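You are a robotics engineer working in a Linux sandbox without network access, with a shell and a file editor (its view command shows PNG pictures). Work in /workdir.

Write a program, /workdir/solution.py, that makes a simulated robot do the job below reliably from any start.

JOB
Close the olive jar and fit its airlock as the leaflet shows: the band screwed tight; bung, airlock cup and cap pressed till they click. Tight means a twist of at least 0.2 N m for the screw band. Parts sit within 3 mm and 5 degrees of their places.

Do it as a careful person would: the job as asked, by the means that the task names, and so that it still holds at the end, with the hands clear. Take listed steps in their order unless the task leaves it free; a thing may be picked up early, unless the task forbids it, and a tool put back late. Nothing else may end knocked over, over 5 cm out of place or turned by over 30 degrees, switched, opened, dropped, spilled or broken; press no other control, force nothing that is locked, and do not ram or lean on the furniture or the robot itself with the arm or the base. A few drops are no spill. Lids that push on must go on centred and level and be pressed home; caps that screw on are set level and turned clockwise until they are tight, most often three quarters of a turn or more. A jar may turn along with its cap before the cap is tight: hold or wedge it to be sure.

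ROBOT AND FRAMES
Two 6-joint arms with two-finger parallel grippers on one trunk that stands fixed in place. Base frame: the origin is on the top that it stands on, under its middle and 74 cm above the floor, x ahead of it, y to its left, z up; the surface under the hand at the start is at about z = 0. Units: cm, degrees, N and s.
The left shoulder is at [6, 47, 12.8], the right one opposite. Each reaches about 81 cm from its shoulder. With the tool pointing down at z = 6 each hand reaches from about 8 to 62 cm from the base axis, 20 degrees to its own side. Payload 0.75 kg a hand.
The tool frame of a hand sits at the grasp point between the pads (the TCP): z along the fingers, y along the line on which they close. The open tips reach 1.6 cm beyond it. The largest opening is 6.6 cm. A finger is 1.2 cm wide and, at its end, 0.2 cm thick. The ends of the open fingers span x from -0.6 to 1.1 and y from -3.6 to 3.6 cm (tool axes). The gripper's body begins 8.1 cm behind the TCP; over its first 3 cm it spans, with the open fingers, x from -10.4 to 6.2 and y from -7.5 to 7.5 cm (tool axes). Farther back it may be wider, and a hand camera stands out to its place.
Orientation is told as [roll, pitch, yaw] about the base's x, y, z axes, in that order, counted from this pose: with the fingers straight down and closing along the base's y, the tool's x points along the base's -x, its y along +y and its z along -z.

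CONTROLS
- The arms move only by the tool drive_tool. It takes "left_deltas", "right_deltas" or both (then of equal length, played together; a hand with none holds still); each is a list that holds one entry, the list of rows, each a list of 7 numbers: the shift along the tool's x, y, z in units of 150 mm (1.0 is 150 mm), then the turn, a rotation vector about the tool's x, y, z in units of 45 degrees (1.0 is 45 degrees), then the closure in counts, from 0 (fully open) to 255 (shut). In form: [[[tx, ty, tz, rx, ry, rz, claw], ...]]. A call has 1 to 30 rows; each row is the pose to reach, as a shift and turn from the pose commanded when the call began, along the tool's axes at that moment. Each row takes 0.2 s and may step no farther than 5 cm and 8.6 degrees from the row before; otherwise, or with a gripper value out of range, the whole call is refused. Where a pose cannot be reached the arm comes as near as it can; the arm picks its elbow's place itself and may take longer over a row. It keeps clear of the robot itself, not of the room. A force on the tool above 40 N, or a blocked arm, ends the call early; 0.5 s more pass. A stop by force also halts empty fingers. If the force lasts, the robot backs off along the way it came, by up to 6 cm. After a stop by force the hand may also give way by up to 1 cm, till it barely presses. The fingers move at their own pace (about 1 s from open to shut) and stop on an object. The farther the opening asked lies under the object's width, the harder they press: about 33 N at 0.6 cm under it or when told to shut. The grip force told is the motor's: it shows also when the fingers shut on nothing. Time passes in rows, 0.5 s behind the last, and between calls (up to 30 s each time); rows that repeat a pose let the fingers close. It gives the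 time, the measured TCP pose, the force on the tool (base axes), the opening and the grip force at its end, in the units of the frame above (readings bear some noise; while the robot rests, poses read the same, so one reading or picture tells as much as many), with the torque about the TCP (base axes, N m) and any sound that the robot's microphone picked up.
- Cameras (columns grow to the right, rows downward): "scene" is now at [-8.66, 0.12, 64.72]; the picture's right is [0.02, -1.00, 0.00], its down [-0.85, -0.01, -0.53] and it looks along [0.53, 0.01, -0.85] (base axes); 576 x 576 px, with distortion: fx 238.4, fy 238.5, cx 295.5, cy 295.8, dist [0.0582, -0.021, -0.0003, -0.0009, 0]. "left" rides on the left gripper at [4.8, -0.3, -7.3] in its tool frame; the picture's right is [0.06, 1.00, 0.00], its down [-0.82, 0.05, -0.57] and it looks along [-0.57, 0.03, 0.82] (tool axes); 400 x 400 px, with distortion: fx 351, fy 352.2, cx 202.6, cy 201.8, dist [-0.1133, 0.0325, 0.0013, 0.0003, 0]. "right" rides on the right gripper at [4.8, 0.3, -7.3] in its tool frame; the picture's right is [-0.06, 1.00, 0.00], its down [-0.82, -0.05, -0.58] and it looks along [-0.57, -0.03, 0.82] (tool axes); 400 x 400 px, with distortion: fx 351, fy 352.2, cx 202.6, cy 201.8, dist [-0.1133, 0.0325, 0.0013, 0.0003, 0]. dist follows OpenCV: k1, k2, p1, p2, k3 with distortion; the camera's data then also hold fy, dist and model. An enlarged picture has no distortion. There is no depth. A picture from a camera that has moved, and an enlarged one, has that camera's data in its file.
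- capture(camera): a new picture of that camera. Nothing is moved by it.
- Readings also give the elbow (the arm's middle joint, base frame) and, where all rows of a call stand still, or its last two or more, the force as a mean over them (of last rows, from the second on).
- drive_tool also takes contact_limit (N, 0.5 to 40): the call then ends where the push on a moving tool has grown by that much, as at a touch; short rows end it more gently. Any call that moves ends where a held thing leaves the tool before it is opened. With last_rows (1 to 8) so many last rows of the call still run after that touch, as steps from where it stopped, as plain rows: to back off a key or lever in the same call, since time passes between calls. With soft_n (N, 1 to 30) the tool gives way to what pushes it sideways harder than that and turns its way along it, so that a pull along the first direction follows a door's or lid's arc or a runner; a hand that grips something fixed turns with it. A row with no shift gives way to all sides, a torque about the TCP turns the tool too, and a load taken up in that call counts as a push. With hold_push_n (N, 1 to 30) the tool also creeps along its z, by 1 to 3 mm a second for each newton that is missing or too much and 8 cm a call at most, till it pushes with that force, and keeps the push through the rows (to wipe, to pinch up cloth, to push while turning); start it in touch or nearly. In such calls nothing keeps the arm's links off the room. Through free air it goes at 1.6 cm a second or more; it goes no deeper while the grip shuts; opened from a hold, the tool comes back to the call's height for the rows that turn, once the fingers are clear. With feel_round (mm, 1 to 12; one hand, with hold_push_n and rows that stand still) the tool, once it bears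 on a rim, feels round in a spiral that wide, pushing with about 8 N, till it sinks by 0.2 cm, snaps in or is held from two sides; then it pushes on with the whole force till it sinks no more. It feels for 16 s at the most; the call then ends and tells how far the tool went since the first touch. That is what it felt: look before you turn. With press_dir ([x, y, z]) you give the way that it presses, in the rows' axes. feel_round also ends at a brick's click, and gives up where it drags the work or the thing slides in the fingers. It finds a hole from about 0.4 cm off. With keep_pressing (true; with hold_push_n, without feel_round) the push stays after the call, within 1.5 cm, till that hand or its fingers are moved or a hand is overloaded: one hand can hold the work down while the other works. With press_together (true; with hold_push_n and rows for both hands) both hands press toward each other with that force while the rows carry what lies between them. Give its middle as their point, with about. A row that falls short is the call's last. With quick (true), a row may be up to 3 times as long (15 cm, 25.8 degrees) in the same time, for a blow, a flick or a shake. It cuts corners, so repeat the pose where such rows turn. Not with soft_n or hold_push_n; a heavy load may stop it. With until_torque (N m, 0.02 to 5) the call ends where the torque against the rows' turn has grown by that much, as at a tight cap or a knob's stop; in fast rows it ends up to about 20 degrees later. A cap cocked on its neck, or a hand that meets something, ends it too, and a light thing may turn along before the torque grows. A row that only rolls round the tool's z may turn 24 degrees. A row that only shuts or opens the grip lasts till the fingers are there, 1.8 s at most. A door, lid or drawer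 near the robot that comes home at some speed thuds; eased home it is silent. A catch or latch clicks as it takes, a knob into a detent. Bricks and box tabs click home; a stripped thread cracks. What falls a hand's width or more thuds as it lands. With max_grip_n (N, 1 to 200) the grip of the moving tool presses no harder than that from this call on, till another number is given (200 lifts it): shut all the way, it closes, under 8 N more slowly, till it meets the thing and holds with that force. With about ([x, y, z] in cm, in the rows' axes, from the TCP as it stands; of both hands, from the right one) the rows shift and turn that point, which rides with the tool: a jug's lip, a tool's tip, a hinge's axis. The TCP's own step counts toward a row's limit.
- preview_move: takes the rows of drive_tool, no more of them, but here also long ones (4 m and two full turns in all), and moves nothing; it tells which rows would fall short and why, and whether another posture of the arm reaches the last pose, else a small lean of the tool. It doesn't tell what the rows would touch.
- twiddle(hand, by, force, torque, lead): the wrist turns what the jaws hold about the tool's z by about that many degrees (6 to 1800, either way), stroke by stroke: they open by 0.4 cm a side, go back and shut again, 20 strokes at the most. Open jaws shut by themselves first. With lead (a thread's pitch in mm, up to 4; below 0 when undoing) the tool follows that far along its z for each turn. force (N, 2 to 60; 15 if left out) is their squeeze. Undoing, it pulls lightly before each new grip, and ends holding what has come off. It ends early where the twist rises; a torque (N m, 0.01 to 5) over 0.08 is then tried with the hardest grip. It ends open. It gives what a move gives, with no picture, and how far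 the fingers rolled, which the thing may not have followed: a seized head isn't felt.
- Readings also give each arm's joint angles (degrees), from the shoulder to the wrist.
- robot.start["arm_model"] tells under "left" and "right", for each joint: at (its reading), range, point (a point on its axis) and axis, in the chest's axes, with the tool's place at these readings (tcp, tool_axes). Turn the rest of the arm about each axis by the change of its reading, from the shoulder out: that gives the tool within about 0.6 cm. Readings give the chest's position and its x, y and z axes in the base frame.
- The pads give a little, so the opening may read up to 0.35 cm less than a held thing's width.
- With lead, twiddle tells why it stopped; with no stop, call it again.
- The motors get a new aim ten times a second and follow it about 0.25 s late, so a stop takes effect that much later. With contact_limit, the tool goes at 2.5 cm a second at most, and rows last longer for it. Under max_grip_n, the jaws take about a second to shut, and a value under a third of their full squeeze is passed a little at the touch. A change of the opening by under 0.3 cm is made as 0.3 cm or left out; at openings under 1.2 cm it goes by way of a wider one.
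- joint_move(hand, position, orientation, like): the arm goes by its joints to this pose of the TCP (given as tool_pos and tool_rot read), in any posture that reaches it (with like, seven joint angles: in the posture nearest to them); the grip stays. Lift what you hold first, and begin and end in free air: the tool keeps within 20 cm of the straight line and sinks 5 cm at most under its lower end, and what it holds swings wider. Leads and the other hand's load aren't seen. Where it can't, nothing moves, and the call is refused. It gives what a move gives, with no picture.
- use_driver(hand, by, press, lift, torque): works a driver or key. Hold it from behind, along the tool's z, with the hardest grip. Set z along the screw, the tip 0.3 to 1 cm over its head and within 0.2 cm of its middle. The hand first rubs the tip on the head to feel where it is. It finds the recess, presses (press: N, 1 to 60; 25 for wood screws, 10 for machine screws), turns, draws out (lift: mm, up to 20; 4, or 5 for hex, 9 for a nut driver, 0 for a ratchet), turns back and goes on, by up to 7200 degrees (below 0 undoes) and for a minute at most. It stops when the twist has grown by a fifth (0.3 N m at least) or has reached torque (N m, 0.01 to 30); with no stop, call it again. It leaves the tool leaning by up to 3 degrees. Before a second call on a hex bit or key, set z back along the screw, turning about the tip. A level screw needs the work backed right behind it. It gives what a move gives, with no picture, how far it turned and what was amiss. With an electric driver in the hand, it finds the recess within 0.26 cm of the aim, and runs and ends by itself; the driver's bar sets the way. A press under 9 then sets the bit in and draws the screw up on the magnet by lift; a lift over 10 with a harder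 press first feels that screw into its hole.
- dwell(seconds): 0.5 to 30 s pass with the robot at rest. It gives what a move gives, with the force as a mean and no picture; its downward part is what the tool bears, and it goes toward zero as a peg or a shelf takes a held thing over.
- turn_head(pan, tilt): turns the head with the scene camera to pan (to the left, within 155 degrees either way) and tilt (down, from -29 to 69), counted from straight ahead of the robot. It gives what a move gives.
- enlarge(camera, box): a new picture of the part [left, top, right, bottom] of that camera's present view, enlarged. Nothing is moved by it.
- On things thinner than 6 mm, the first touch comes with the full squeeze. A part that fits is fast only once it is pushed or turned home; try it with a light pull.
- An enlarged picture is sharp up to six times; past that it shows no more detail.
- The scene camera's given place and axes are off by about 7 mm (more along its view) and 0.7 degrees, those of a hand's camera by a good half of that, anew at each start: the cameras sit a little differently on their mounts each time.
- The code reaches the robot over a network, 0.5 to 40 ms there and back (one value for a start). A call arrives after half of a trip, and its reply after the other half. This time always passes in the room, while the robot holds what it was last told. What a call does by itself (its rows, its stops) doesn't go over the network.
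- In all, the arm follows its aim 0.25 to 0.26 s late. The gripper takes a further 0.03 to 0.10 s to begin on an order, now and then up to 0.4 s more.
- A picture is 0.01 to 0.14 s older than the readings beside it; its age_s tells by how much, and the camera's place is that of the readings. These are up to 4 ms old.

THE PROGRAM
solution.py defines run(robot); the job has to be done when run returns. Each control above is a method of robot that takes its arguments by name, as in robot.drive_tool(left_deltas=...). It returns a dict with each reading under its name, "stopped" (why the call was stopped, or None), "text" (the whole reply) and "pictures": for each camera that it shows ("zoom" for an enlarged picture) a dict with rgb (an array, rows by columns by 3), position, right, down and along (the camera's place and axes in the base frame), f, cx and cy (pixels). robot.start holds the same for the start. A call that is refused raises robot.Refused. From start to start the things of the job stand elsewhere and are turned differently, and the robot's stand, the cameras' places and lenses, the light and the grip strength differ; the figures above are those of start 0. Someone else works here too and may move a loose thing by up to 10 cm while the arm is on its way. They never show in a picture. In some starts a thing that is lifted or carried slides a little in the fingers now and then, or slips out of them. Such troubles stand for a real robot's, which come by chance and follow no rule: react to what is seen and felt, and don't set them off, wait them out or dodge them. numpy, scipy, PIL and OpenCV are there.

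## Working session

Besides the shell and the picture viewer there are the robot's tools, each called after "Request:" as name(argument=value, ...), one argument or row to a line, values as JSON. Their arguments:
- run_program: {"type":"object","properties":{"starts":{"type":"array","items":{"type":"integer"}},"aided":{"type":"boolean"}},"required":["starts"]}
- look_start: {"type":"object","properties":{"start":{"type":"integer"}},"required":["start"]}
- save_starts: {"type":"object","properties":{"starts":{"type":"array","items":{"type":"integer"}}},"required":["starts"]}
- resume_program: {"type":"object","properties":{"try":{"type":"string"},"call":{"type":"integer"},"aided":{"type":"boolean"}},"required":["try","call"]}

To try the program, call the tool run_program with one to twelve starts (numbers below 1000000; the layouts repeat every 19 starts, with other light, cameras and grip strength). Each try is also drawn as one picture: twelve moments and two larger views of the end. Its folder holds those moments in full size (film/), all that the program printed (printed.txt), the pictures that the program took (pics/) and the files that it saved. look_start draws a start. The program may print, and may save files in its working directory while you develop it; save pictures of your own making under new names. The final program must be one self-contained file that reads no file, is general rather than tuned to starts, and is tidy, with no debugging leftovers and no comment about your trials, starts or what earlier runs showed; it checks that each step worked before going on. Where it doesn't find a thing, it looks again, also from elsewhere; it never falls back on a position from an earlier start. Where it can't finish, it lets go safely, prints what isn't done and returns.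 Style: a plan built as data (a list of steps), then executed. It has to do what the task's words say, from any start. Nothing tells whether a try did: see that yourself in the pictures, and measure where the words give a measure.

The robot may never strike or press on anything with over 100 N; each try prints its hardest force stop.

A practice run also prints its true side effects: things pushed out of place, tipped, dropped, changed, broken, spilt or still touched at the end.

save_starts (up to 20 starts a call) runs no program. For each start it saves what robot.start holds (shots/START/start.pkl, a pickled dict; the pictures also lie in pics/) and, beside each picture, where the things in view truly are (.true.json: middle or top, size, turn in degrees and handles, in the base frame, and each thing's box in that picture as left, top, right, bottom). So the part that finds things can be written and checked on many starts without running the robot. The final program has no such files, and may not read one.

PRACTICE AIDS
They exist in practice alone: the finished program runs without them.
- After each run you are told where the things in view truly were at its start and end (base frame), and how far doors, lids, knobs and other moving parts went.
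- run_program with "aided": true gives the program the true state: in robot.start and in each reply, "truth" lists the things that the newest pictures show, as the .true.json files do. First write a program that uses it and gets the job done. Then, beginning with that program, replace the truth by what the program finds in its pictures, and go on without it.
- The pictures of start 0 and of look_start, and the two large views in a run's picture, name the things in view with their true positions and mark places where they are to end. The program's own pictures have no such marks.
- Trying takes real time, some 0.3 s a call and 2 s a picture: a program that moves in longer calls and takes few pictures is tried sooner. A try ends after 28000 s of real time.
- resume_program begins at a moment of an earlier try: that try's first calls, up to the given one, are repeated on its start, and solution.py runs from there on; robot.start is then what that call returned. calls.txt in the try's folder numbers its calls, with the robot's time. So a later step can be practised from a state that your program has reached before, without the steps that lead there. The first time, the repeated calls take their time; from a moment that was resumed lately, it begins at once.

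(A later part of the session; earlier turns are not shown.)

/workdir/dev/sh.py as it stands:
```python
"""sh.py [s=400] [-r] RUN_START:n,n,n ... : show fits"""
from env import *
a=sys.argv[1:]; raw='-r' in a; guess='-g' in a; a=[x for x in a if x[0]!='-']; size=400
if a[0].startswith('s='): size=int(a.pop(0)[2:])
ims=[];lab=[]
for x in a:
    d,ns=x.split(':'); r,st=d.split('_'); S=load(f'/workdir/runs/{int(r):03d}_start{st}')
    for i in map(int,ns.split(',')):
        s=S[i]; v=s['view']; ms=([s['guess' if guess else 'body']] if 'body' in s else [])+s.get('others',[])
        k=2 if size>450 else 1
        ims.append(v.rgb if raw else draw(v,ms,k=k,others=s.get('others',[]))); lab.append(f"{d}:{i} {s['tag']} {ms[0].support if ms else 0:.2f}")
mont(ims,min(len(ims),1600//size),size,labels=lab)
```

View /workdir/m1.png

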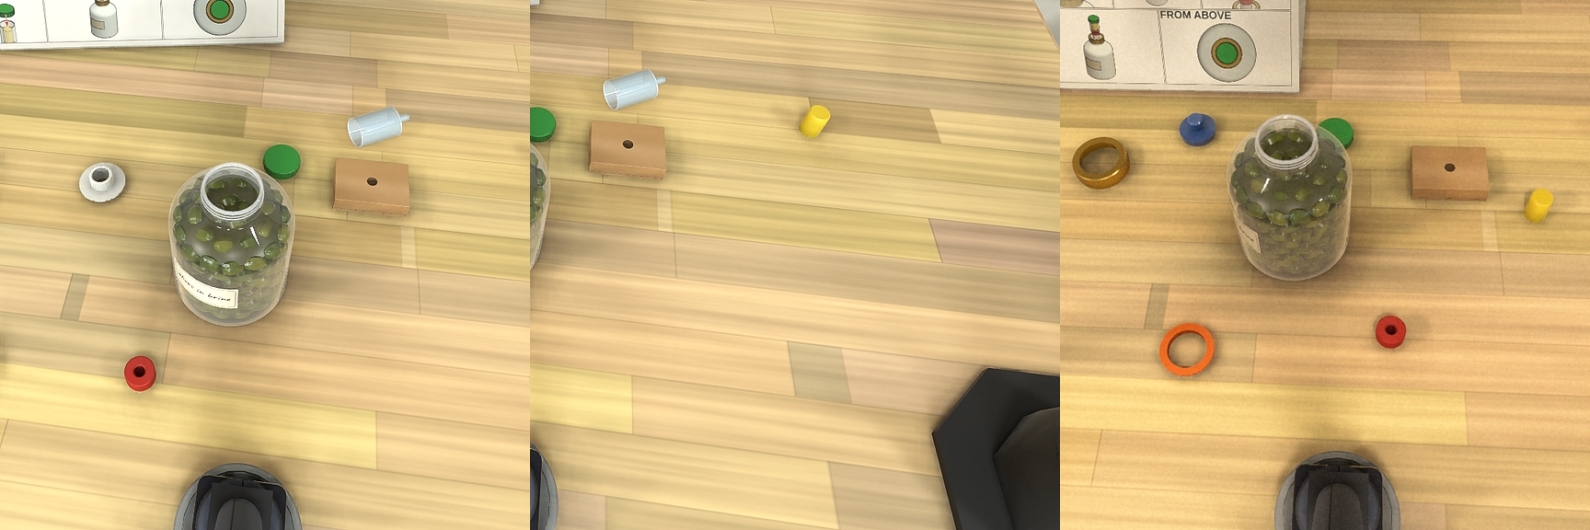

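```bash
cd /workdir/runs && for s in 42 46 43; do echo == $s; grep -B14 -m2 "TROUBLE" 051_start$s/log.txt | grep -v SURVEY | cut -c1-150 | tail -22; done; cd ../dev; python3 sh.py 51_39:260,269,277 
```

```text
== 42
[0 0] start_afresh 0
[3 6]    TRUE JAR [24.5, 10.4, 8.3, 9.0, 0]
[7 6]   fit#3 fingers moved [-0.67 -0.33  0.47] turn  at [27.4  42.96 32.23] sup 1.00  
[8 6]   fit#4 fingers moved [-0.44  0.27 -0.3 ] turn  at [ 27.96 -42.78  31.53] sup 1.00  
[8 6] put weight
[8 6] take left weight
[10 31]   fit#5 weight moved [ 0.94 -1.49 -0.02] turn [ 0.29  0.19 -0.  ] at [24.13 27.36 -0.02] sup 0.93 fill 0.96 
[12 33]   fit#6 weight moved [-0.27  0.12  0.88] turn [-0.   -0.08  0.  ] at [23.9  27.43  0.88] sup 0.05 fill 0.00 
[12 33] TROUBLE the weight is not where it was expected
== 46
[291 529] bear 1.80 8.0 went [-0.03  0.03 -1.56] F [2.6, 3.0, 18.7]
[294 533] put cup
[294 533] relay
[294 533] take right cup
[297 545]    TRUE bung [ 0.   0.1 18.4] tilt 0
[297 545]   fit#134 cup moved [-1.59 -0.44 -0.4 ] turn [ 2.13 -0.75  6.08] at [ 44.58 -11.54   1.26] sup 0.93 fill 0.98 
[297 545]   fit#135 cup moved [0. 0. 0.] turn [ 0.08 -0.02  0.01] at [ 44.59 -11.54   1.26] sup 0.95 fill 0.98 
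[297 545]   fit#136 cup moved [ 0. -0.  0.] turn [ 6.8  -1.59  0.01] at [ 44.58 -11.54   1.26] sup 0.94 fill 0.98 
[297 545]   fit#137 cup moved [0. 0. 0.] turn [-6.62  1.55  0.01] at [ 44.59 -11.53   1.25] sup 0.95 fill 0.98 
[297 545]   fit#138 cup moved [0.42 1.79 0.1 ] turn [ 5.74 -1.35 -0.07] at [46.61 -2.92  1.72] sup 0.92 fill 0.96 
[297 545]   fit#139 cup moved [0.42 1.79 0.1 ] turn [-0.95  0.23 -0.08] at [46.61 -2.92  1.73] sup 0.92 fill 0.96 
[297 545]   fit#140 cup moved [0.42 1.79 0.1 ] turn [12.41 -2.91 -0.05] at [46.6  -2.92  1.71] sup 0.92 fill 0.96 
[300 554]    TRUE seal [ 0.   0.  16.3] tilt 0
[300 554]   fit#142 cup moved [ 0.48 -0.51 -0.04] turn [-0.05  0.01  0.51] at [ 45.   -12.45   1.3 ] sup 0.05 fill 0.02 
[300 554] TROUBLE the cup is not where it was expected
== 43
[298 540]   fit#155 cup moved [-0.06 -0.14  0.09] turn [ 0.25 -0.29 -0.16] at [  1.46 -17.25   0.71] sup 0.85 fill 0.96 
[300 542]    TRUE weight [-0.1  0.1 14.4] tilt 0
[300 542]   fit#156 cup moved [ 0.03 -0.02 -0.03] turn [ 0.08 -0.09  0.03] at [  1.46 -17.29   0.7 ] sup 0.84 fill 0.95 
[304 548]   fit#157 cup moved [-0.02 -0.02  0.03] turn [-0.21  0.29 -1.27] at [  1.36 -16.72   3.06] sup 0.87 fill 0.97 
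[304 548] approach left cup
[304 548] TROUBLE there is no free way for the left arm
--
[335 613] bear 2.13 0.0 went [-0.02 -0.08 -1.66] F [-0.4, -1.0, 7.1]
[336 613]    TRUE cup [ 0.1 -0.3 22. ] tilt 6
[336 613]   fit#177 cup moved [ 0.02 -0.12 -0.03] turn [5.27 1.75 0.01] at [16.57  6.07 18.7 ] sup 0.66 fill 0.99 rel [ 0.59 -1.53 -0.06]
[336 613]   fit#178 cup moved [ 0.04 -0.18  0.  ] turn [5.25 1.68 0.01] at [16.59  6.   18.74] sup 0.65 fill 0.99 rel [ 0.55 -1.46 -0.06]
[336 613]   fit#179 cup moved [-0.11  0.33 -0.03] turn [ 2.22  0.49 -0.01] at [16.38  6.82 18.87] sup 0.80 fill 0.98 rel [ 1.43 -5.34 -0.59]
[336 613]   fit#180 cup moved [-0.04  0.04 -0.03] turn [-2.17  0.42 -0.24] at [16.72  5.26 18.7 ] sup 0.50 fill 0.92 rel [-1.02  5.67 -0.7 ]
[336 613]   fit#181 cup moved [-0.22  0.61  0.08] turn [-4.98 -1.59 -0.14] at [16.27  7.13 19.09] sup 0.60 fill 0.95 rel [ 1.95 -7.39 -1.14]
[336 613]   fit#182 cup moved [-0.08  1.09  0.77] turn [-0.02 -3.75  1.82] at [17.09  5.96 19.59] sup 0.34 fill 0.87 rel [-4.01  8.39 -2.27]
[336 613]   fit#183 cup moved [-0.18 -0.29 -0.25] turn [ 0.69 -0.41 -0.46] at [16.15  6.95 19.29] sup 0.34 fill 0.96 rel [  3.42 -12.79  -4.41]
[336 613]   fit#184 cup moved [-0.1   0.03  0.06] turn [-2.41 -0.1  -0.44] at [16.93  4.26 19.16] sup 0.40 fill 0.90 rel [-3.28 14.32 -5.11]
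[336 613]   fit#185 bung moved [-0.1  -0.    0.02] turn [-0.05  0.03  0.  ] at [16.59  5.99  0.26] sup 0.84 fill 0.78 rel [-0.22  0.81  0.  ]
[336 613] GAUGE cup held [-0.22  0.81  0.71] slant 14.5 sup 0.80 w 3.5
[338 619] align left cup
[339 620] TEXT left hand out of reach, approached as far as the arm can: row 3 (row 3: the arm can't take that pose from this posture; short by 1.1 cm
[339 620] TROUBLE the left arm does not reach its goal
```

View /workdir/m1.png

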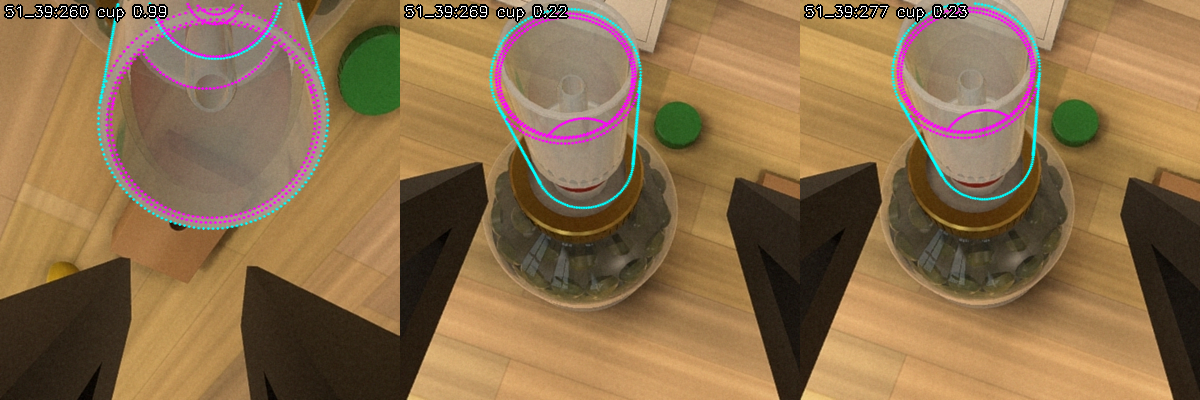

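```bash
cd /workdir; ls; wc -l src/*; cat src/a_head.py src/b_parts.py src/c_vision.py
```

```text
__pycache__
dev
m1.png
m2.png
pics
runs
shots
solution.py
src
src_023
start0
   73 src/a_head.py
   48 src/b_parts.py
  432 src/c_vision.py
  122 src/d_chart.py
  362 src/e_arm.py
   97 src/f_room.py
   86 src/g_plan.py
  595 src/h_job.py
 1815 total
"""Close the olive jar and fit its airlock, in the order of the leaflet.

Every part is a surface of revolution.  Its pose is found by fitting the edges of its model to a
picture.  The hand's camera sees the held part and its seat at once, so the errors of the arm's
readings drop out of the alignment.  Units: cm, degrees, N.
"""
from contextlib import suppress
from copy import copy
from dataclasses import dataclass, field, replace
from functools import partial
from itertools import chain, product

import cv2
import numpy as np
from scipy.ndimage import map_coordinates
from scipy.spatial.transform import Rotation

UP = np.array([0.0, 0.0, 1.0])


# ---------------------------------------------------------------- geometry

def unit(v):
    v = np.asarray(v, float)
    return v / np.maximum(np.linalg.norm(v, axis=-1, keepdims=True), 1e-12)


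def turn(vector):
    """Rotation matrix of a rotation vector in degrees."""
    return Rotation.from_rotvec(np.radians(vector)).as_matrix()


def turn_vector(matrix):
    return np.degrees(Rotation.from_matrix(matrix).as_rotvec())


def angle(a, b):
    return float(np.degrees(np.arctan2(np.linalg.norm(np.cross(a, b)), np.dot(a, b))))


def swing(a, b):
    """Smallest rotation vector that takes direction a to direction b."""
    return unit(np.cross(a, b)) * angle(a, b)


def heading(degrees):
    return np.array([np.cos(np.radians(degrees)), np.sin(np.radians(degrees)), 0.0])


def slanted(slant, azimuth):
    """The direction so many degrees from upright, towards an azimuth."""
    return np.cos(np.radians(slant)) * UP + np.sin(np.radians(slant)) * heading(azimuth)


def bearing(v):
    return float(np.degrees(np.arctan2(v[1], v[0])))


def flat(v):
    return np.asarray(v, float) * (1, 1, 0)


def sideways(v):
    return float(np.hypot(v[0], v[1]))


def spread(points, reach):
    return np.vstack([points + step for step in np.vstack([np.eye(3), -np.eye(3)]) * reach])


def ramp(x, low, high):
    return np.clip((x - low) / (high - low), 0.0, 1.0)

# ---------------------------------------------------------------- the parts

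@dataclass(frozen=True)
class Shape:
    """A part as it looks."""
    profile: tuple              # closed and counter-clockwise, as (radius, height)
    tint: tuple                 # logs against the table: red over green, blue over green, least brightness
    rests: tuple = (0,)         # slants of its axis with which it can rest on a level top, the usual one first
    ovals: tuple = (0.0,)       # shares of its width by which it may give in a grip

    @property
    def radius(self):
        return max(r for r, _ in self.profile)

    @property
    def height(self):
        return max(z for _, z in self.profile)

    def foot_height(self, slant):
        """How high its foot is when it touches a level top at that slant."""
        return max(r * np.sin(np.radians(slant)) - z * np.cos(np.radians(slant)) for r, z in self.profile)


SHAPES = {
    "glass": Shape(((0, 0), (5.3, 0), (5.75, 0.5), (5.75, 11.3), (4.9, 12.9), (2.6, 14.2), (2.6, 16.5), (0, 16.5)),
                   (-0.13, 0.1, -1.6)),
    "jar": Shape(((2.27, 16.49), (2.6, 16.49), (2.6, 16.5), (2.27, 16.5)), (-0.13, 0.33, -0.35)),
    "weight": Shape(((0, 0), (1.95, 0), (2.1, 0.15), (2.1, 0.9), (0.7, 0.9), (0.7, 1.7), (0.9, 1.86), (0.9, 2.5),
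                     (0.75, 2.65), (0, 2.65)),
                    (-0.42, 0.76, -1.6), (0, 127, 180)),
    "seal": Shape(((1.88, 0), (2.08, 0), (2.18, 0.1), (2.18, 0.6), (2.6, 0.6), (2.6, 0.8), (1.88, 0.8)),
                  (0.55, -0.55, -1.6), (0, 180)),
    "lid": Shape(((0.95, 0), (1.7, 0), (1.82, 0.12), (1.82, 0.6), (2.6, 0.6), (2.6, 0.78), (1.29, 0.78), (1.29, 2.2),
                  (1.05, 2.2), (0.95, 2.1)),
                 (-0.13, 0.28, -1.6), (0, 133, 180)),
    "band": Shape(((2.72, 0), (3.0, 0), (3.0, 1.68), (2.88, 1.8), (2.2, 1.8), (2.2, 1.61), (2.72, 1.61)),
                  (0.18, -0.8, -1.6), (0, 90, 180)),
    "bung": Shape(((0.48, 0), (0.8, 0), (0.92, 0.2), (0.92, 1.2), (1.4, 1.2), (1.4, 2.5), (1.3, 2.6), (0.615, 2.6),
                   (0.48, 2.465)),
                  (1.05, 0.0, -1.6), (0, 64, 90, 180), (0.0, 0.07, 0.14, 0.2)),
    "cup": Shape(((0, 0), (0.32, 0), (0.44, 0.12), (0.44, 1.8), (1.72, 1.8), (1.8, 1.88), (1.8, 7.02), (1.67, 7.02),
                  (1.61, 6.96), (1.61, 2.0), (0, 2.0)),
                 (-0.21, 0.35, -1.6), (90, 180)),
    "float": Shape(((0.945, 0), (1.1, 0), (1.1, 3.27), (0.97, 3.4), (0, 3.4), (0, 3.2), (0.945, 3.2)),
                   (0.01, -0.98, -1.6), (0, 90, 180)),
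    "cap": Shape(((1.85, 0), (2.09, 0), (2.09, 1.13), (2.02, 1.2), (0, 1.2), (0, 1.0), (1.85, 1.0)),
                 (-0.98, -0.45, -1.6), (0, 90, 180)),
}

# ---------------------------------------------------------------- vision

class View:
    """A picture with its camera; white is the table's log colour as this camera sees it."""

    def __init__(self, picture, white=(0.18, -0.38, 5.4)):
        self.rgb = np.asarray(picture["rgb"])
        self.eye = np.array(picture["position"], float)
        u, _, v = np.linalg.svd(np.column_stack([picture[k] for k in ("right", "down", "along")]))
        self.axes = u @ v
        self.focal = np.array([picture["f"], picture.get("fy", picture["f"])], float)
        self.centre = np.array([picture["cx"], picture["cy"]], float)
        self.lens = np.array(picture.get("dist", np.zeros(5)), float)
        self.size = np.array(self.rgb.shape[1::-1])
        self.white = np.array(white)
        self.fingers = []

    def project(self, points):
        local = (np.asarray(points, float) - self.eye) @ self.axes
        xy = local[..., :2] / np.maximum(local[..., 2:], 0.1)
        x, y = xy[..., 0], xy[..., 1]
        k1, k2, p1, p2, _ = self.lens
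        r2 = np.minimum(x * x + y * y, 3.0)
        gain = 1 + k1 * r2 + k2 * r2 * r2
        bent = np.stack([x * gain + 2 * p1 * x * y + p2 * (r2 + 2 * x * x),
                         y * gain + 2 * p2 * x * y + p1 * (r2 + 2 * y * y)], -1)
        return bent * self.focal + self.centre

    def rays(self, pixels):
        xy = (np.asarray(pixels, float).reshape(-1, 1, 2) - self.centre) / self.focal
        xy = cv2.undistortPoints(xy, np.eye(3), self.lens).reshape(-1, 2)
        return unit(np.column_stack([xy, np.ones(len(xy))]) @ self.axes.T)

    def on_level(self, pixels, height):
        rays = self.rays(pixels)
        return self.eye + rays * ((height - self.eye[2]) / np.minimum(rays[:, 2:], -1e-3))

    def scale(self, point):
        """Pixels to the cm at a point."""
        return self.focal[0] / max((point - self.eye) @ self.axes[:, 2], 0.1)

    def inside(self, pixels, margin=0.0):
        return np.all((pixels >= margin) & (pixels <= self.size - 1 - margin), axis=-1)

    def around(self, points):
        """The piece of the view that holds the points."""
        pixels = np.clip(self.project(points), 0, self.size - 1).astype(int)
        low, high = np.maximum(pixels.min(0) - 8, 0), pixels.max(0) + 8
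        piece = copy(self)
        piece.rgb, piece.centre = self.rgb[low[1]:high[1], low[0]:high[0]], self.centre - low
        piece.size = np.array(piece.rgb.shape[1::-1])
        piece.fingers = [(*plane, outline - np.float32(low)) for *plane, outline in self.fingers]
        return piece

    def logs(self, blur):
        return np.log(cv2.GaussianBlur(self.rgb.astype(np.float32), (0, 0), blur) + 6.0)

    def likeness(self, logs, tint):
        """How much each pixel looks like a tint (None: like the black fingers), from 0 to 1."""
        if tint is None:
            return 1.0 - ramp(logs.max(-1), 4.45, 5.0)
        chroma = logs[..., ::2] - logs[..., 1:2] - self.white[:2]
        strength, way = np.hypot(*tint[:2]), unit(tint[:2])
        along, across = chroma @ way / strength, chroma @ (way[1], -way[0])
        width = 0.06 + 0.2 * strength * np.maximum(along, 1.0)
        return (ramp(along, 0.25, 0.6) * (1 - ramp(along, 2.0, 2.6)) * np.exp(-(across / width) ** 4 / 2)
                * ramp(logs.max(-1) - self.white[2], tint[2] - 0.4, tint[2]))

    def behind_fingers(self, points):
        hidden = np.zeros(len(points), bool)
        for normal, offset, outline in self.fingers:
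            pixels = self.project(points)
            covered = [cv2.pointPolygonTest(outline, (float(u), float(v)), True) > -4 for u, v in pixels]
            hidden |= np.array(covered, bool) & (points @ normal > offset)
        return hidden


@dataclass
class Edges:
    """Samples along a model's visible edges; side tells on which side of the picture's normal a tint lies."""
    points: np.ndarray
    tangents: np.ndarray
    tints: list
    side: np.ndarray

    def keep(self, mask):
        return Edges(self.points[mask], self.tangents[mask], self.tints, self.side[:, mask])

    def in_picture(self, view):
        pixels = view.project(self.points)
        along = unit(view.project(self.points + 0.01 * self.tangents) - pixels)
        return pixels, np.column_stack([along[:, 1], -along[:, 0]])


@dataclass
class Body:
    """Parts stacked on one axis, as (name, height of its foot), and where they stand.

    Support is the share of its outline that a picture has shown, detail that of the creases within it."""
    parts: tuple
    pos: np.ndarray
    axis: np.ndarray = field(default_factory=UP.copy)
    support: float = 0.0
    detail: float = 0.0
    squash: np.ndarray = field(default_factory=np.eye(3).copy)

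    def at(self, height):
        return self.pos + height * self.axis

    @property
    def span(self):
        heights = [z + foot for name, foot in self.parts for _, z in SHAPES[name].profile]
        return min(heights), max(heights)

    @property
    def middle(self):
        return self.at(np.mean(self.span))

    @property
    def radius(self):
        return max(SHAPES[name].radius for name, _ in self.parts)

    @property
    def slant(self):
        return angle(UP, self.axis)

    @property
    def name(self):
        return self.parts[-1][0]

    @property
    def upset(self):
        """Whether it lies otherwise than usual."""
        return abs(self.slant - SHAPES[self.parts[0][0]].rests[0]) > 20.0

    @property
    def loose(self):
        """Whether it is down on the table rather than on the jar."""
        return self.pos[2] < 8.0

    @property
    def credit(self):
        """How well it matched the picture; the outline alone may not tell which way up it is."""
        return self.support + 0.6 * self.detail

    def frame(self):
        return turn(swing(UP, self.axis)) if self.axis[2] > -0.999 else np.diag([1.0, -1.0, -1.0])

    def moved(self, shift=0.0, rotation=np.eye(3), about=None):
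        about = self.middle if about is None else about
        return replace(self, pos=about + rotation @ (self.pos - about) + shift, axis=rotation @ self.axis,
                       squash=rotation @ self.squash @ rotation.T)

    def moved_to(self, spot):
        return self.moved(flat(spot - self.middle))

    def hull(self):
        ring = np.array([heading(a) for a in range(0, 360, 30)]) @ self.frame().T * self.radius
        return np.vstack([ring + self.at(z) for z in self.span])

    def faces(self):
        """Rows of r, z, dr, dz and the part's number, one for each cone or ring of the surface."""
        rows = []
        for number, (name, foot) in enumerate(self.parts):
            corners = np.array(SHAPES[name].profile, float) + (0, foot)
            steps = np.roll(corners, -1, 0) - corners
            rows += [(*c, *s, number) for c, s in zip(corners, steps) if c[0] + abs(s[0]) > 0]
        return np.array(rows)

    def cast(self, eye, rays):
        """Distance to the first hit of each ray, and the number of the part hit (-1: none)."""
        inverse = np.linalg.inv(self.squash @ self.frame())
        o, d = inverse @ (eye - self.pos), rays @ inverse.T
        r, z, dr, dz, number = self.faces().T
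        dx, dy, dh = d[:, :1], d[:, 1:2], d[:, 2:]
        level = np.abs(dz) < 1e-6
        slope = dr / np.where(level, 1.0, dz)
        r0, r1 = r + slope * (o[2] - z), slope * dh
        a, b, c = dx * dx + dy * dy - r1 * r1, o[0] * dx + o[1] * dy - r0 * r1, o[0] ** 2 + o[1] ** 2 - r0 * r0
        with np.errstate(all="ignore"):
            root = np.sqrt(b * b - a * c)
            t = np.where(level, (z - o[2]) / dh, np.array([(-b - root) / a, (-b + root) / a]))
            share = np.where(level, (np.hypot(o[0] + t * dx, o[1] + t * dy) - r) / dr, (o[2] + t * dh - z) / dz)
            t = np.where((share >= 0) & (share <= 1) & (t > 0), t, np.inf).min(0)
        nearest = t.min(1)
        return nearest, np.where(np.isfinite(nearest), number[t.argmin(1)], -1)

    def edges(self, view, others=(), margin=3):
        """Creases and contours that the view shows."""
        frame, scale = self.squash @ self.frame(), view.scale(self.middle)
        eye = np.linalg.solve(frame, view.eye - self.pos)
        pitch = max(0.05 * self.radius, 1.5 / scale)
        points, tangents = [], []
        faces = self.faces()
        for r, z, dr, dz, _ in faces:
            if r > 0:
                a = np.linspace(0, 2 * np.pi, int(2 * np.pi * r / pitch) + 6, endpoint=False)
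                points.append(np.column_stack([r * np.cos(a), r * np.sin(a), np.full(len(a), z)]))
                tangents.append(np.column_stack([-np.sin(a), np.cos(a), 0 * a]))
            cosine = (r + dr / dz * (eye[2] - z)) / max(np.hypot(*eye[:2]), 1e-6) if abs(dz) > 1e-6 else 2.0
            count = int(np.hypot(dr, dz) / pitch)
            if abs(cosine) < 1 and count:
                share = (np.arange(count)[:, None] + 0.5) / count
                for sign in (1, -1):
                    out = heading(bearing(eye) + sign * np.degrees(np.arccos(cosine)))
                    points.append((r + share * dr) * out + (z + share * dz) * UP)
                    tangents.append(np.tile(unit(dr * out + dz * UP), (count, 1)))
        points, tangents = np.vstack(points) @ frame.T + self.pos, np.vstack(tangents) @ frame.T
        distance = np.linalg.norm(points - view.eye, axis=1)
        across = unit(np.cross(tangents, points - view.eye)) * 0.004
        seen = np.maximum(*(self.cast(view.eye, unit(points + s * across - view.eye))[0] for s in (1, -1)))
        keep = (seen > distance - 0.05) & view.inside(view.project(points), margin)
        points, tangents, across, distance = points[keep], tangents[keep], across[keep] * 15, distance[keep]
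        keep = ~view.behind_fingers(points)
        for other in others:
            for s in (1, -1):
                keep &= other.cast(view.eye, unit(points + s * across - view.eye))[0] > distance
        edges = Edges(points[keep], tangents[keep], [SHAPES[name].tint for name, _ in self.parts],
                      np.zeros((len(self.parts), keep.sum())))
        if keep.any():
            pixels, normals = edges.in_picture(view)
            for s in (1, -1):
                hit = self.cast(view.eye, view.rays(pixels + s * normals * 0.05 * scale))[1]
                edges.side += s * (hit == np.arange(len(self.parts))[:, None])
        return edges


@dataclass
class Fingers:
    """The outline of the two open finger ends, as a model to be fitted like a body."""
    pos: np.ndarray
    axes: np.ndarray
    opening: float
    support: float = 0.0
    detail: float = 0.0
    radius: float = 1.5

    @property
    def middle(self):
        return self.pos + FINGER_TIP * self.axes[:, 2]

    def moved(self, shift=0.0, rotation=np.eye(3)):
        return replace(self, pos=self.middle + rotation @ (self.pos - self.middle) + shift, axes=rotation @ self.axes)

    def corner(self, side, x, outer, back):
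        """A point on a finger's long edge, so far back from the tip."""
        y = self.opening / 2 + outer * (0.2 + 0.27 * back)
        return self.pos + self.axes @ (x * (0.5 + 0.21 * back), side * y, FINGER_TIP - back)

    def edges(self, view, others=(), margin=3):
        points, tangents = [], []
        for side in (1, -1):
            outline = [self.corner(side, *c) for c in ((1, 1, 2), (1, 1, 0), (1, 0, 0), (-1, 0, 0), (-1, 0, 2.5))]
            for a, b in zip(outline, outline[1:]):
                count = int(np.linalg.norm(b - a) / 0.06)
                points.append(a + (b - a) * (np.arange(count)[:, None] + 0.5) / count)
                tangents.append(np.tile(side * unit(b - a), (count, 1)))
        edges = Edges(np.vstack(points), np.vstack(tangents), [None], np.ones((1, sum(map(len, points)))))
        return edges.keep(view.inside(view.project(edges.points), margin))

    def shadows(self, view):
        """For each finger: the half space behind its inner face, and its outline in the view."""
        result = []
        for side in (1, -1):
            corners = [self.corner(side, x, outer, back) for x in (1, -1) for outer in (0, 1) for back in (0, 5)]
            normal = side * self.axes[:, 1]
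            outline = cv2.convexHull(view.project(np.array(corners)).astype(np.float32))
            result.append((normal, self.pos @ normal + self.opening / 2 - 0.1, outline))
        return result


FINGER_TIP = 1.6


def search(view, model, reach, rise, others=()):
    """Slide the model by up to reach, and about rise in height, to where tints and edges agree best."""
    scale = view.scale(model.middle)
    edges = model.edges(view, margin=-reach * scale)
    if len(edges.points) < 10:
        return model
    shrink = min(1.0, 22.0 / (scale * min(model.radius, 2.0)))
    logs = cv2.resize(view.logs(0.5 / shrink), None, fx=shrink, fy=shrink, interpolation=cv2.INTER_LINEAR)
    free = np.ones(logs.shape[:2], np.uint8)
    for other in others:
        rays = view.rays((np.argwhere(free < 2)[:, ::-1] + 0.5) / shrink - 0.5)
        free &= (other.cast(view.eye, rays)[1] < 0).reshape(free.shape)
    free = cv2.erode(free, np.ones((5, 5), np.uint8), borderValue=0)
    span = int(reach * scale * shrink) + 2
    pad = 2 * span + 2

    def window(image, pixel):
        u, v = np.clip(np.round(pixel).astype(int) + pad - span, 0, np.array(image.shape[::-1]) - 2 * span - 1)
        return image[v:v + 2 * span + 1, u:u + 2 * span + 1]

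    gx, gy = (cv2.Sobel(logs, cv2.CV_32F, *order, scale=1.0) for order in ((1, 0), (0, 1)))
    slopes = [np.pad(free * (np.tanh(np.linalg.norm(gx * np.cos(a) + gy * np.sin(a), axis=2))
                             - 0.7 * np.tanh(np.linalg.norm(gy * np.cos(a) - gx * np.sin(a), axis=2))), pad)
              for a in np.arange(8) * np.pi / 8]
    tints = [np.pad(view.likeness(logs, tint), pad) for tint in edges.tints]
    free = np.pad(free, pad)
    ray = model.middle - view.eye
    down, right = np.mgrid[-span:span + 1, -span:span + 1] / (scale * shrink)
    depth = np.hypot(rise, 0.7 * reach)
    best, found = -np.inf, model
    count = int(depth / np.linalg.norm(ray) / 0.03) + 1
    for farther in np.linspace(-depth, depth, 2 * count + 1):
        pixels, normals = replace(edges, points=edges.points + farther * unit(ray)).in_picture(view)
        pixels = (pixels + 0.5) * shrink - 0.5
        way = np.round(np.arctan2(normals[:, 1], normals[:, 0]) / np.pi * 8).astype(int) % 8
        score, seen = np.zeros((2, *down.shape))
        for i, pixel in enumerate(pixels):
            score += 0.6 * window(slopes[way[i]], pixel)
            seen += window(free, pixel)
            for tint, side in zip(tints, edges.side[:, i]):
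                if side:
                    step = 1.5 * side * normals[i]
                    score += (window(tint, pixel + step) - window(tint, pixel - step)) * window(free, pixel)
        higher = right * view.axes[2, 0] + down * view.axes[2, 1] + farther * unit(ray)[2]
        score /= 0.75 * seen + 0.25 * len(pixels)
        score -= 0.04 * ((right ** 2 + down ** 2) / reach ** 2 + (farther / depth) ** 2 + (higher / rise) ** 2)
        v, u = np.unravel_index(score.argmax(), score.shape)
        if score[v, u] > best:
            best = score[v, u]
            pixel = view.project(model.middle) + np.array([u - span, v - span]) / shrink
            found = model.moved(view.eye + view.rays(pixel)[0] * (np.linalg.norm(ray) + farther) - model.middle)
    return found


def nearest_edges(view, logs, edges, width):
    """For each sample: the offset along its normal to the best edge, and how far to trust it."""
    pixels, normals = edges.in_picture(view)
    steps = np.arange(-2 * width - 2.5, 2 * width + 2.6, 0.5)
    grid = pixels[:, None] + steps[:, None] * normals[:, None]
    strip = np.stack([map_coordinates(logs[..., c], (grid[..., 1], grid[..., 0]), order=1, mode="nearest")
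                      for c in range(3)], -1)
    contrast = np.linalg.norm(strip[:, 4:] - strip[:, :-4], axis=2)
    slope = np.linalg.norm(np.exp(strip[:, 4:]) - np.exp(strip[:, :-4]), axis=2)
    strength = contrast / (contrast + 0.15)
    for tint, side in zip(edges.tints, edges.side):
        like = view.likeness(strip, tint)
        like = np.pad(like, ((0, 0), (4, 4)), mode="edge")
        strength += 0.7 * np.maximum(side[:, None] * (like[:, 12:] - like[:, :-12]), 0) * ramp(contrast, 0.03, 0.1)
    peak = np.zeros_like(slope, bool)
    peak[:, 1:-1] = (slope[:, 1:-1] >= slope[:, :-2]) & (slope[:, 1:-1] > slope[:, 2:])
    steps = steps[2:-2]
    merit = peak * strength * np.exp(-0.5 * (steps / width) ** 2)
    rows, best = np.arange(len(pixels)), np.clip(merit.argmax(1), 1, len(steps) - 2)
    before, here, after = (slope[rows, best + k] for k in (-1, 0, 1))
    offset = steps[best] + np.clip(0.25 * (before - after) / np.minimum(before - 2 * here + after, -1e-9), -0.5, 0.5)
    return offset, np.minimum(strength[rows, best], 1.0) * peak[rows, best] * ramp(contrast[rows, best], 0.03, 0.08)


def refine(view, model, lean, others=(), within=1.0):
    """Fit the model to the picture's edges: its place within about so many cm, its axis within about lean degrees."""
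    fine = np.clip(view.scale(model.middle) / 45.0, 0.7, 1.6)
    coarse = max(view.scale(model.middle) * min(model.radius, 2.0) / 14.0, 1.5 * fine)
    prior = np.diag(np.r_[np.ones(3) * within, [lean] * 3] ** -2.0)
    total, logs = np.zeros(6), view.logs(0.8 * fine)
    for width in np.r_[np.geomspace(coarse, 1.2 * fine, 7), [1.2 * fine] * 2]:
        edges = model.edges(view, others)
        if len(edges.points) < 10:
            return replace(model, support=0.0, detail=0.0)
        offset, trust = nearest_edges(view, logs, edges, width)
        pixels, normals = edges.in_picture(view)
        pull = np.column_stack([((view.project(edges.points + 0.01 * e) - pixels) * normals).sum(1) / 0.01
                                for e in np.eye(3)])
        jacobian = np.column_stack([pull, np.radians(np.cross(edges.points - model.middle, pull))])
        step = np.zeros(6)
        for _ in range(5):
            weight = trust / (1 + ((offset - jacobian @ step) / (0.6 * width)) ** 2) / (2 * fine) ** 2
            step = np.linalg.solve(jacobian.T * weight @ jacobian + prior, jacobian.T * weight @ offset - prior @ total)
        total += step
        model = model.moved(step[:3], turn(step[3:]))
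    outline, near = np.abs(edges.side).max(0) > 0, np.abs(offset) < 1.5 * fine
    whole = np.abs(model.edges(view, margin=-1000).side).max(0).sum()
    support = ramp(trust, 0.2, 0.6)[near & outline].sum() / max(outline.sum(), 0.25 * whole, 1)
    detail = ramp(trust, 0.15, 0.4)[near & ~outline].sum() / max((~outline).sum(), 10)
    return replace(model, support=float(support), detail=float(detail))


def fit(view, model, reach, rise, lean, others=()):
    guesses = (model, search(view, model, reach, rise, others))
    return max((refine(view, guess, lean, others, min(reach / 2, 1.0)) for guess in guesses), key=lambda m: m.support)


def best_fit(view, guesses, reach, lean, others=()):
    """The first guess's fit if it is a good one, else the best of them all."""
    best = fit(view, guesses[0], reach, 0.7 * reach, 3.0, others)
    most = best.support + 0.08
    for guess in guesses:
        if most > 0.88:
            break
        body = fit(view, guess, 1.5, 1.0, lean, others)
        if body.support > most and fill(view, body, others) > 0.5:
            best, most = body, body.support
    return best


def off_thread(view, rim, lean, others):
    """The jar's rim, given a fit that may have caught on the thread under it, which looks much the same."""
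    ray, level = unit(rim.middle - view.eye), rim.moved(0.0, turn(swing(rim.axis, UP)))
    guesses = [level.moved(higher * unit(UP - ray[2] * ray) + farther * ray)
               for higher in (0.2, 0.45) for farther in (-0.4, 0.3)]
    return max([rim] + [refine(view, guess, lean, others, 0.5) for guess in guesses],
               key=lambda body: body.support + fill(view, body, others) + 0.05 * (body is rim))


def fill(view, body, others=()):
    """How much of the top part's visible face has its tint."""
    corners = np.clip(view.project(body.hull()), 0, view.size - 1)
    pixels = np.stack(np.meshgrid(*np.linspace(corners.min(0), corners.max(0), 40).T), -1).reshape(-1, 2)
    rays = view.rays(pixels)
    distance, number = body.cast(view.eye, rays)
    seen = number == len(body.parts) - 1
    for other in others:
        seen &= other.cast(view.eye, rays)[0] > distance
    seen[seen] = ~view.behind_fingers(view.eye + rays[seen] * distance[seen, None])
    u, v = np.round(pixels[seen]).astype(int).T
    return float(view.likeness(view.logs(1.5)[v, u], SHAPES[body.name].tint).sum() / max(seen.sum(), 10))


def table_white(view):
    """Log colour of the wooden top, which fills most of the bright part of the view."""
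    logs = view.logs(1.5)[::4, ::4].reshape(-1, 3)
    grid = np.stack(np.meshgrid(*(np.arange(0, n, 4) for n in view.size)), -1).reshape(-1, 2)
    spots = view.on_level(grid, 0.0)
    top = (spots[:, 0] > 0) & (spots[:, 0] < 55) & (np.abs(spots[:, 1]) < 50) & (logs[:, 0] > 4.6)
    colour = np.column_stack([logs[:, ::2] - logs[:, 1:2], logs[:, 0]])
    top &= colour[:, 1] < -0.2
    return np.median(colour[top], axis=0) if top.sum() > 200 else view.white
```

```bash
cd /workdir; cat src/d_chart.py src/g_plan.py
```

```text
# ---------------------------------------------------------------- finding things on the table

CELL = 0.25
TABLE = np.stack(np.meshgrid(np.arange(-14, 68, CELL), np.arange(-66, 66, CELL), 0.0, indexing="ij"), -1)[:, :, 0]
LEAFLET_WIDTH, LEAFLET_DEPTH, LEAFLET_HEIGHT = 42.0, 19.5, 27.0


def reshaped(mask, operation, radius):
    kernel = cv2.getStructuringElement(cv2.MORPH_ELLIPSE, (2 * int(radius / CELL) + 1,) * 2)
    return cv2.morphologyEx(mask.astype(np.uint8), operation, kernel) > 0


def patches(mask, least, most=np.inf):
    """The connected patches of a mask whose area lies in that range, the largest first."""
    labels = cv2.connectedComponents(mask.astype(np.uint8))[1]
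    areas = np.bincount(labels.ravel()) * CELL ** 2
    return [labels == k for k in np.argsort(-areas) if k and least < areas[k] < most]


class Chart:
    """The table top as one view shows it; bulk is what is neither wood nor small enough to be a part."""

    def __init__(self, view):
        self.view = view
        pixels = view.project(TABLE).astype(np.float32)
        self.seen = view.inside(pixels, 2) & ((TABLE - view.eye) @ view.axes[:, 2] > 5.0)
        self.logs = cv2.remap(view.logs(1.0), pixels, None, cv2.INTER_LINEAR)
        self.red, self.blue = np.moveaxis(self.logs[..., ::2] - self.logs[..., 1:2] - view.white[:2], -1, 0)
        self.light = self.logs[..., 0] - view.white[2]
        wood = self.seen & (np.abs(self.red) < 0.16) & (np.abs(self.blue) < 0.18) & (self.light > -0.5)
        self.wood = np.any(patches(reshaped(wood, cv2.MORPH_OPEN, 0.5), 60.0) + [np.zeros_like(wood)], axis=0)
        self.bulk = reshaped(~self.wood, cv2.MORPH_OPEN, 4.0)

    def lifted(self, point, height):
        """Where the view's ray to a point has that height."""
        eye = self.view.eye
        return eye + (point - eye) * (height - eye[2]) / (point[2] - eye[2])

    def resting(self, name, slant, azimuth, point):
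        """The part resting on the table with its middle in the direction of a point."""
        body = Body(((name, 0.0),), SHAPES[name].foot_height(slant) * UP, slanted(slant, azimuth))
        return body.moved(self.lifted(point, body.middle[2]) - body.middle)

    def identify(self, name, patch):
        """The attitude and place in which the part explains a patch best; its support tells how well."""
        point, near = TABLE[patch].mean(0), reshaped(patch, cv2.MORPH_DILATE, 3.0) & self.seen
        view = self.view.around(spread(self.lifted(point, 1.5)[None], 7.5))

        def overlap(body):
            covered = body.cast(view.eye, unit(TABLE[near] - view.eye))[1] >= 0
            return (covered & patch[near]).sum() / (covered | patch[near]).sum()

        found, close = [], view.eye[2] < 25.0
        for slant in SHAPES[name].rests:
            lying = bool(slant % 180)
            guesses = [self.resting(name, slant, azimuth, point) for azimuth in range(0, 360, 30 if lying else 360)]
            for guess in sorted(guesses, key=overlap, reverse=True)[:12 if close else 4]:
                if overlap(guess) > 0.3 and not any(body.support > 0.85 and body.detail > 0.55 for body in found):
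                    body = fit(view, guess, 1.2, 1.0, 10.0 if lying else 3.0 if close else 1.0)
                    found.append(replace(self.resting(name, slant, bearing(body.axis), body.middle), detail=body.detail,
                                         support=(body.support + overlap(body)) / 2 - 0.06 * guess.upset))
        return max(found, key=lambda body: body.credit, default=None)

    def parts(self, names, jar, top):
        """All that may be one of the named parts, leaving out the jar's neck and what is on it up to a height."""
        free = ~self.bulk
        for height in np.linspace(14.5, top, 10):
            middle = self.lifted(jar.at(height), 0.0)
            free &= np.linalg.norm(TABLE - middle, axis=2) > 2.6 * self.view.eye[2] / (self.view.eye[2] - height)
        found = []
        for name in names:
            like = (self.view.likeness(self.logs, SHAPES[name].tint) > 0.5) & free
            found += [self.identify(name, patch) for patch in patches(reshaped(like, cv2.MORPH_CLOSE, 0.5), 3.0, 60.0)[:3]]
        return [body for body in found if body and body.support > 0.68]

    def jars(self, known):
        """All that may be the jar: the outline of its glass round a patch of dark olives or a known place."""
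        olives = self.seen & (self.light < -0.55) & (np.abs(self.blue) < 0.25) & (np.abs(self.red + 0.13) < 0.17)
        olives = reshaped(reshaped(olives, cv2.MORPH_CLOSE, 1.0), cv2.MORPH_OPEN, 3.0)
        places = [flat(self.lifted(TABLE[patch].mean(0), 9.0)) for patch in patches(olives, 50.0, 400.0)
                  if self.seen[reshaped(patch, cv2.MORPH_DILATE, 2.0)].all() and np.median(self.red[patch]) < -0.05]
        found = []
        for place in places + known:
            guess = Body((("glass", 0.0),), place)
            if self.view.inside(self.view.project(guess.hull())).mean() > 0.9:
                glass = fit(self.view.around(spread(guess.hull(), 5.0)), guess, 3.5, 1.5, 0.1)
                found.append(Body((("jar", 0.0),), flat(self.lifted(glass.at(16.5), 16.5)), support=glass.support))
        return [jar for jar in found if jar.support > 0.55]

    def holder(self):
        """The wooden block, told by its dark hole, as a column."""
        for patch in patches(self.seen & (self.light < -0.6), 0.3, 3.0):
            ring = reshaped(patch, cv2.MORPH_DILATE, 1.75) & ~reshaped(patch, cv2.MORPH_DILATE, 0.75)
            if self.wood[ring].mean() > 0.85 and np.median(self.red[ring]) > 0.03:
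                return [(*self.lifted(TABLE[patch].mean(0), 2.2)[:2], 4.6, 2.2)]
        return []

    def leaflet(self):
        """The tent of white card behind its front edge, as columns."""
        paper = self.bulk & self.seen & (self.blue > 0.12) & (self.light > -0.35)
        for patch in patches(reshaped(reshaped(paper, cv2.MORPH_CLOSE, 2.0), cv2.MORPH_OPEN, 3.0), 100.0)[:1]:
            hull = cv2.approxPolyDP(cv2.convexHull(np.float32(TABLE[patch][:, :2])), 1.0, True)[:, 0]
            corners = np.column_stack([hull, np.zeros(len(hull))])
            sides = np.roll(corners, -1, 0) - corners
            front = np.argmax((np.cross(UP, sides) * unit(flat(corners - self.view.eye))).sum(1))
            middle, along = corners[front] + sides[front] / 2, unit(sides[front])
            half = max(LEAFLET_WIDTH - np.linalg.norm(sides[front]) / 2 - 3.0, LEAFLET_WIDTH / 2)
            return [(*(middle + a * along + share * LEAFLET_DEPTH * np.cross(UP, along))[:2], 1.5,
                     LEAFLET_HEIGHT * min(1.15 - abs(2 * share - 1), 1.0))
                    for a in np.linspace(-half, half, 20) for share in np.linspace(0.05, 0.95, 7)]
        return []


def sorted_out(candidates):
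    """The best candidate for each part, no two of them in one place."""
    things = {}
    for body in sorted(candidates, key=lambda body: -body.support):
        if all(np.linalg.norm(body.middle - other.middle) > 2.5 for other in things.values()):
            things.setdefault(body.name, body)
    return things


# ---------------------------------------------------------------- the plan

@dataclass(frozen=True)
class Part:
    """How a part is held and where it belongs."""
    name: str
    seat: float                 # height of its foot above the jar's when it is home
    entry: float                # the same where it first meets what lies below
    sits_on: tuple              # what the camera aims by; it goes into or over the last of them
    pinch: float                # where the pads take it, above its foot
    width: float                # how wide it is there
    force: float                # the grip
    upset: tuple                # pinch, width and grip when it has fallen over
    push: float = 0.0           # the push with which it is set in
    feel: float = 0.0           # how many mm wide the hand feels round if it catches on a rim
    short: float = 0.0          # how far above its seat the hand stops
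    proud: float = 0.4          # how high it may still stand when it is let go
    play: float = 0.4           # how far off the axis it may be then
    astray: float = 0.45        # how far off the axis it may be once it is let go
    askew: float = 8.0          # how far from upright it may be then
    release: float = 1.0        # how far the fingers open to let it go
    tips: float = 0.0           # the opening with which the finger tips press on its top
    bore: float = 0.0           # its inner radius, if it is held by its wall
    bite: float = 0.4           # how far the finger tips pass the pinch
    past: tuple = (0.5, 3.3, 11.0)      # where in the tool's frame the camera sees the jar's top past it
    look: tuple = (1.6, 0.0)            # how far above its entry and how far back it waits for a close look
    pitches: tuple = (15, 20, 25, 30, 10, 5, 0)     # angles between its axis and the tool, the best first

    @property
    def top(self):
        return self.seat + SHAPES[self.name].height

    @property
    def aside(self):
        """The pinch's distance from its axis."""
        return self.bore and self.bore + self.width / 2

    def suiting(self, body):
        """The hold for the way the body lies."""
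        return replace(self, **dict(zip(("pinch", "width", "force"), self.upset))) if body.upset else self

    def gape(self, body):
        """How far the fingers open to take the body: only a little where it lies down in something."""
        sunk = not body.loose and body.at(self.pinch)[2] < self.entry
        return min(self.width + (self.release if sunk else 2.2), FULL_OPENING)

    def pose(self, body, axes, clear=0.0):
        """The TCP's pose for holding the body, raised by clear."""
        pinch = body.at(self.pinch) + self.aside * axes[:, 1]
        return pinch - (FINGER_TIP - self.bite) * axes[:, 2] + clear * UP, axes


PARTS = {part.name: part for part in (
    Part("weight", 13.08, 16.5, ("jar",), 1.9, 1.8, 30.0, (0.45, 4.2, 8.0),
         proud=0.6, play=0.2, astray=0.28, askew=5.0, release=0.6, pitches=(5, 10, 15, 0, 20, 25)),
    Part("seal", 15.9, 16.5, ("jar",), 0.75, 0.72, 8.0, (0.22, 0.3, 15.0),
         push=6.0, proud=1.0, play=0.45, askew=12.0, release=0.8, tips=4.2, bore=1.88),
    Part("lid", 16.1, 16.7, ("seal",), 1.65, 2.58, 30.0, (0.69, 5.2, 8.0),
         push=4.0, feel=2.0, proud=0.15, play=0.3, askew=3.5),
    Part("band", 15.27, 16.9, ("seal", "lid"), 0.85, 6.0, 30.0, (0.45, 6.0, 15.0),
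         feel=3.0, short=0.65, proud=0.92, play=0.3, askew=5.0, past=(-3.0, 0.0, 6.5),
         pitches=(5, 0, 10, -10, -15, -20, 15, 20, 25)),
    Part("bung", 17.1, 18.3, ("band", "lid"), 1.9, 2.8, 30.0, (1.7, 2.8, 8.0),
         feel=4.0, short=0.55, proud=0.85, askew=12.0, tips=1.7),
    Part("cup", 17.9, 19.7, ("bung",), 2.45, 3.6, 15.0, (2.6, 3.6, 8.0),
         short=0.1, proud=1.2, play=0.7, release=1.5, tips=3.15, bite=0.8, past=(-1.0, 4.5, 11.0), look=(0.6, 2.0),
         pitches=(55, 60)),
    Part("float", 20.35, 24.9, ("bung", "cup"), 3.1, 2.2, 8.0, (2.0, 2.2, 8.0),
         short=2.15, proud=2.8, play=0.13, astray=0.8, release=0.4),
    Part("cap", 23.98, 24.9, ("bung", "cup"), 0.8, 4.18, 8.0, (0.3, 4.18, 8.0),
         push=3.0, proud=0.7, tips=2.5),
)}
ORDER = list(PARTS)

PLAN = [
    ("put", "weight"),
    ("put", "seal"), ("flatten", "seal"),
    ("put", "lid"),
    ("put", "band"), ("screw", "band"),
    ("put", "bung"), ("click", "bung"),
    ("put", "cup"), ("click", "cup"),
    ("put", "float"), ("centre", "float"),
    ("put", "cap"), ("click", "cap"),
]
```

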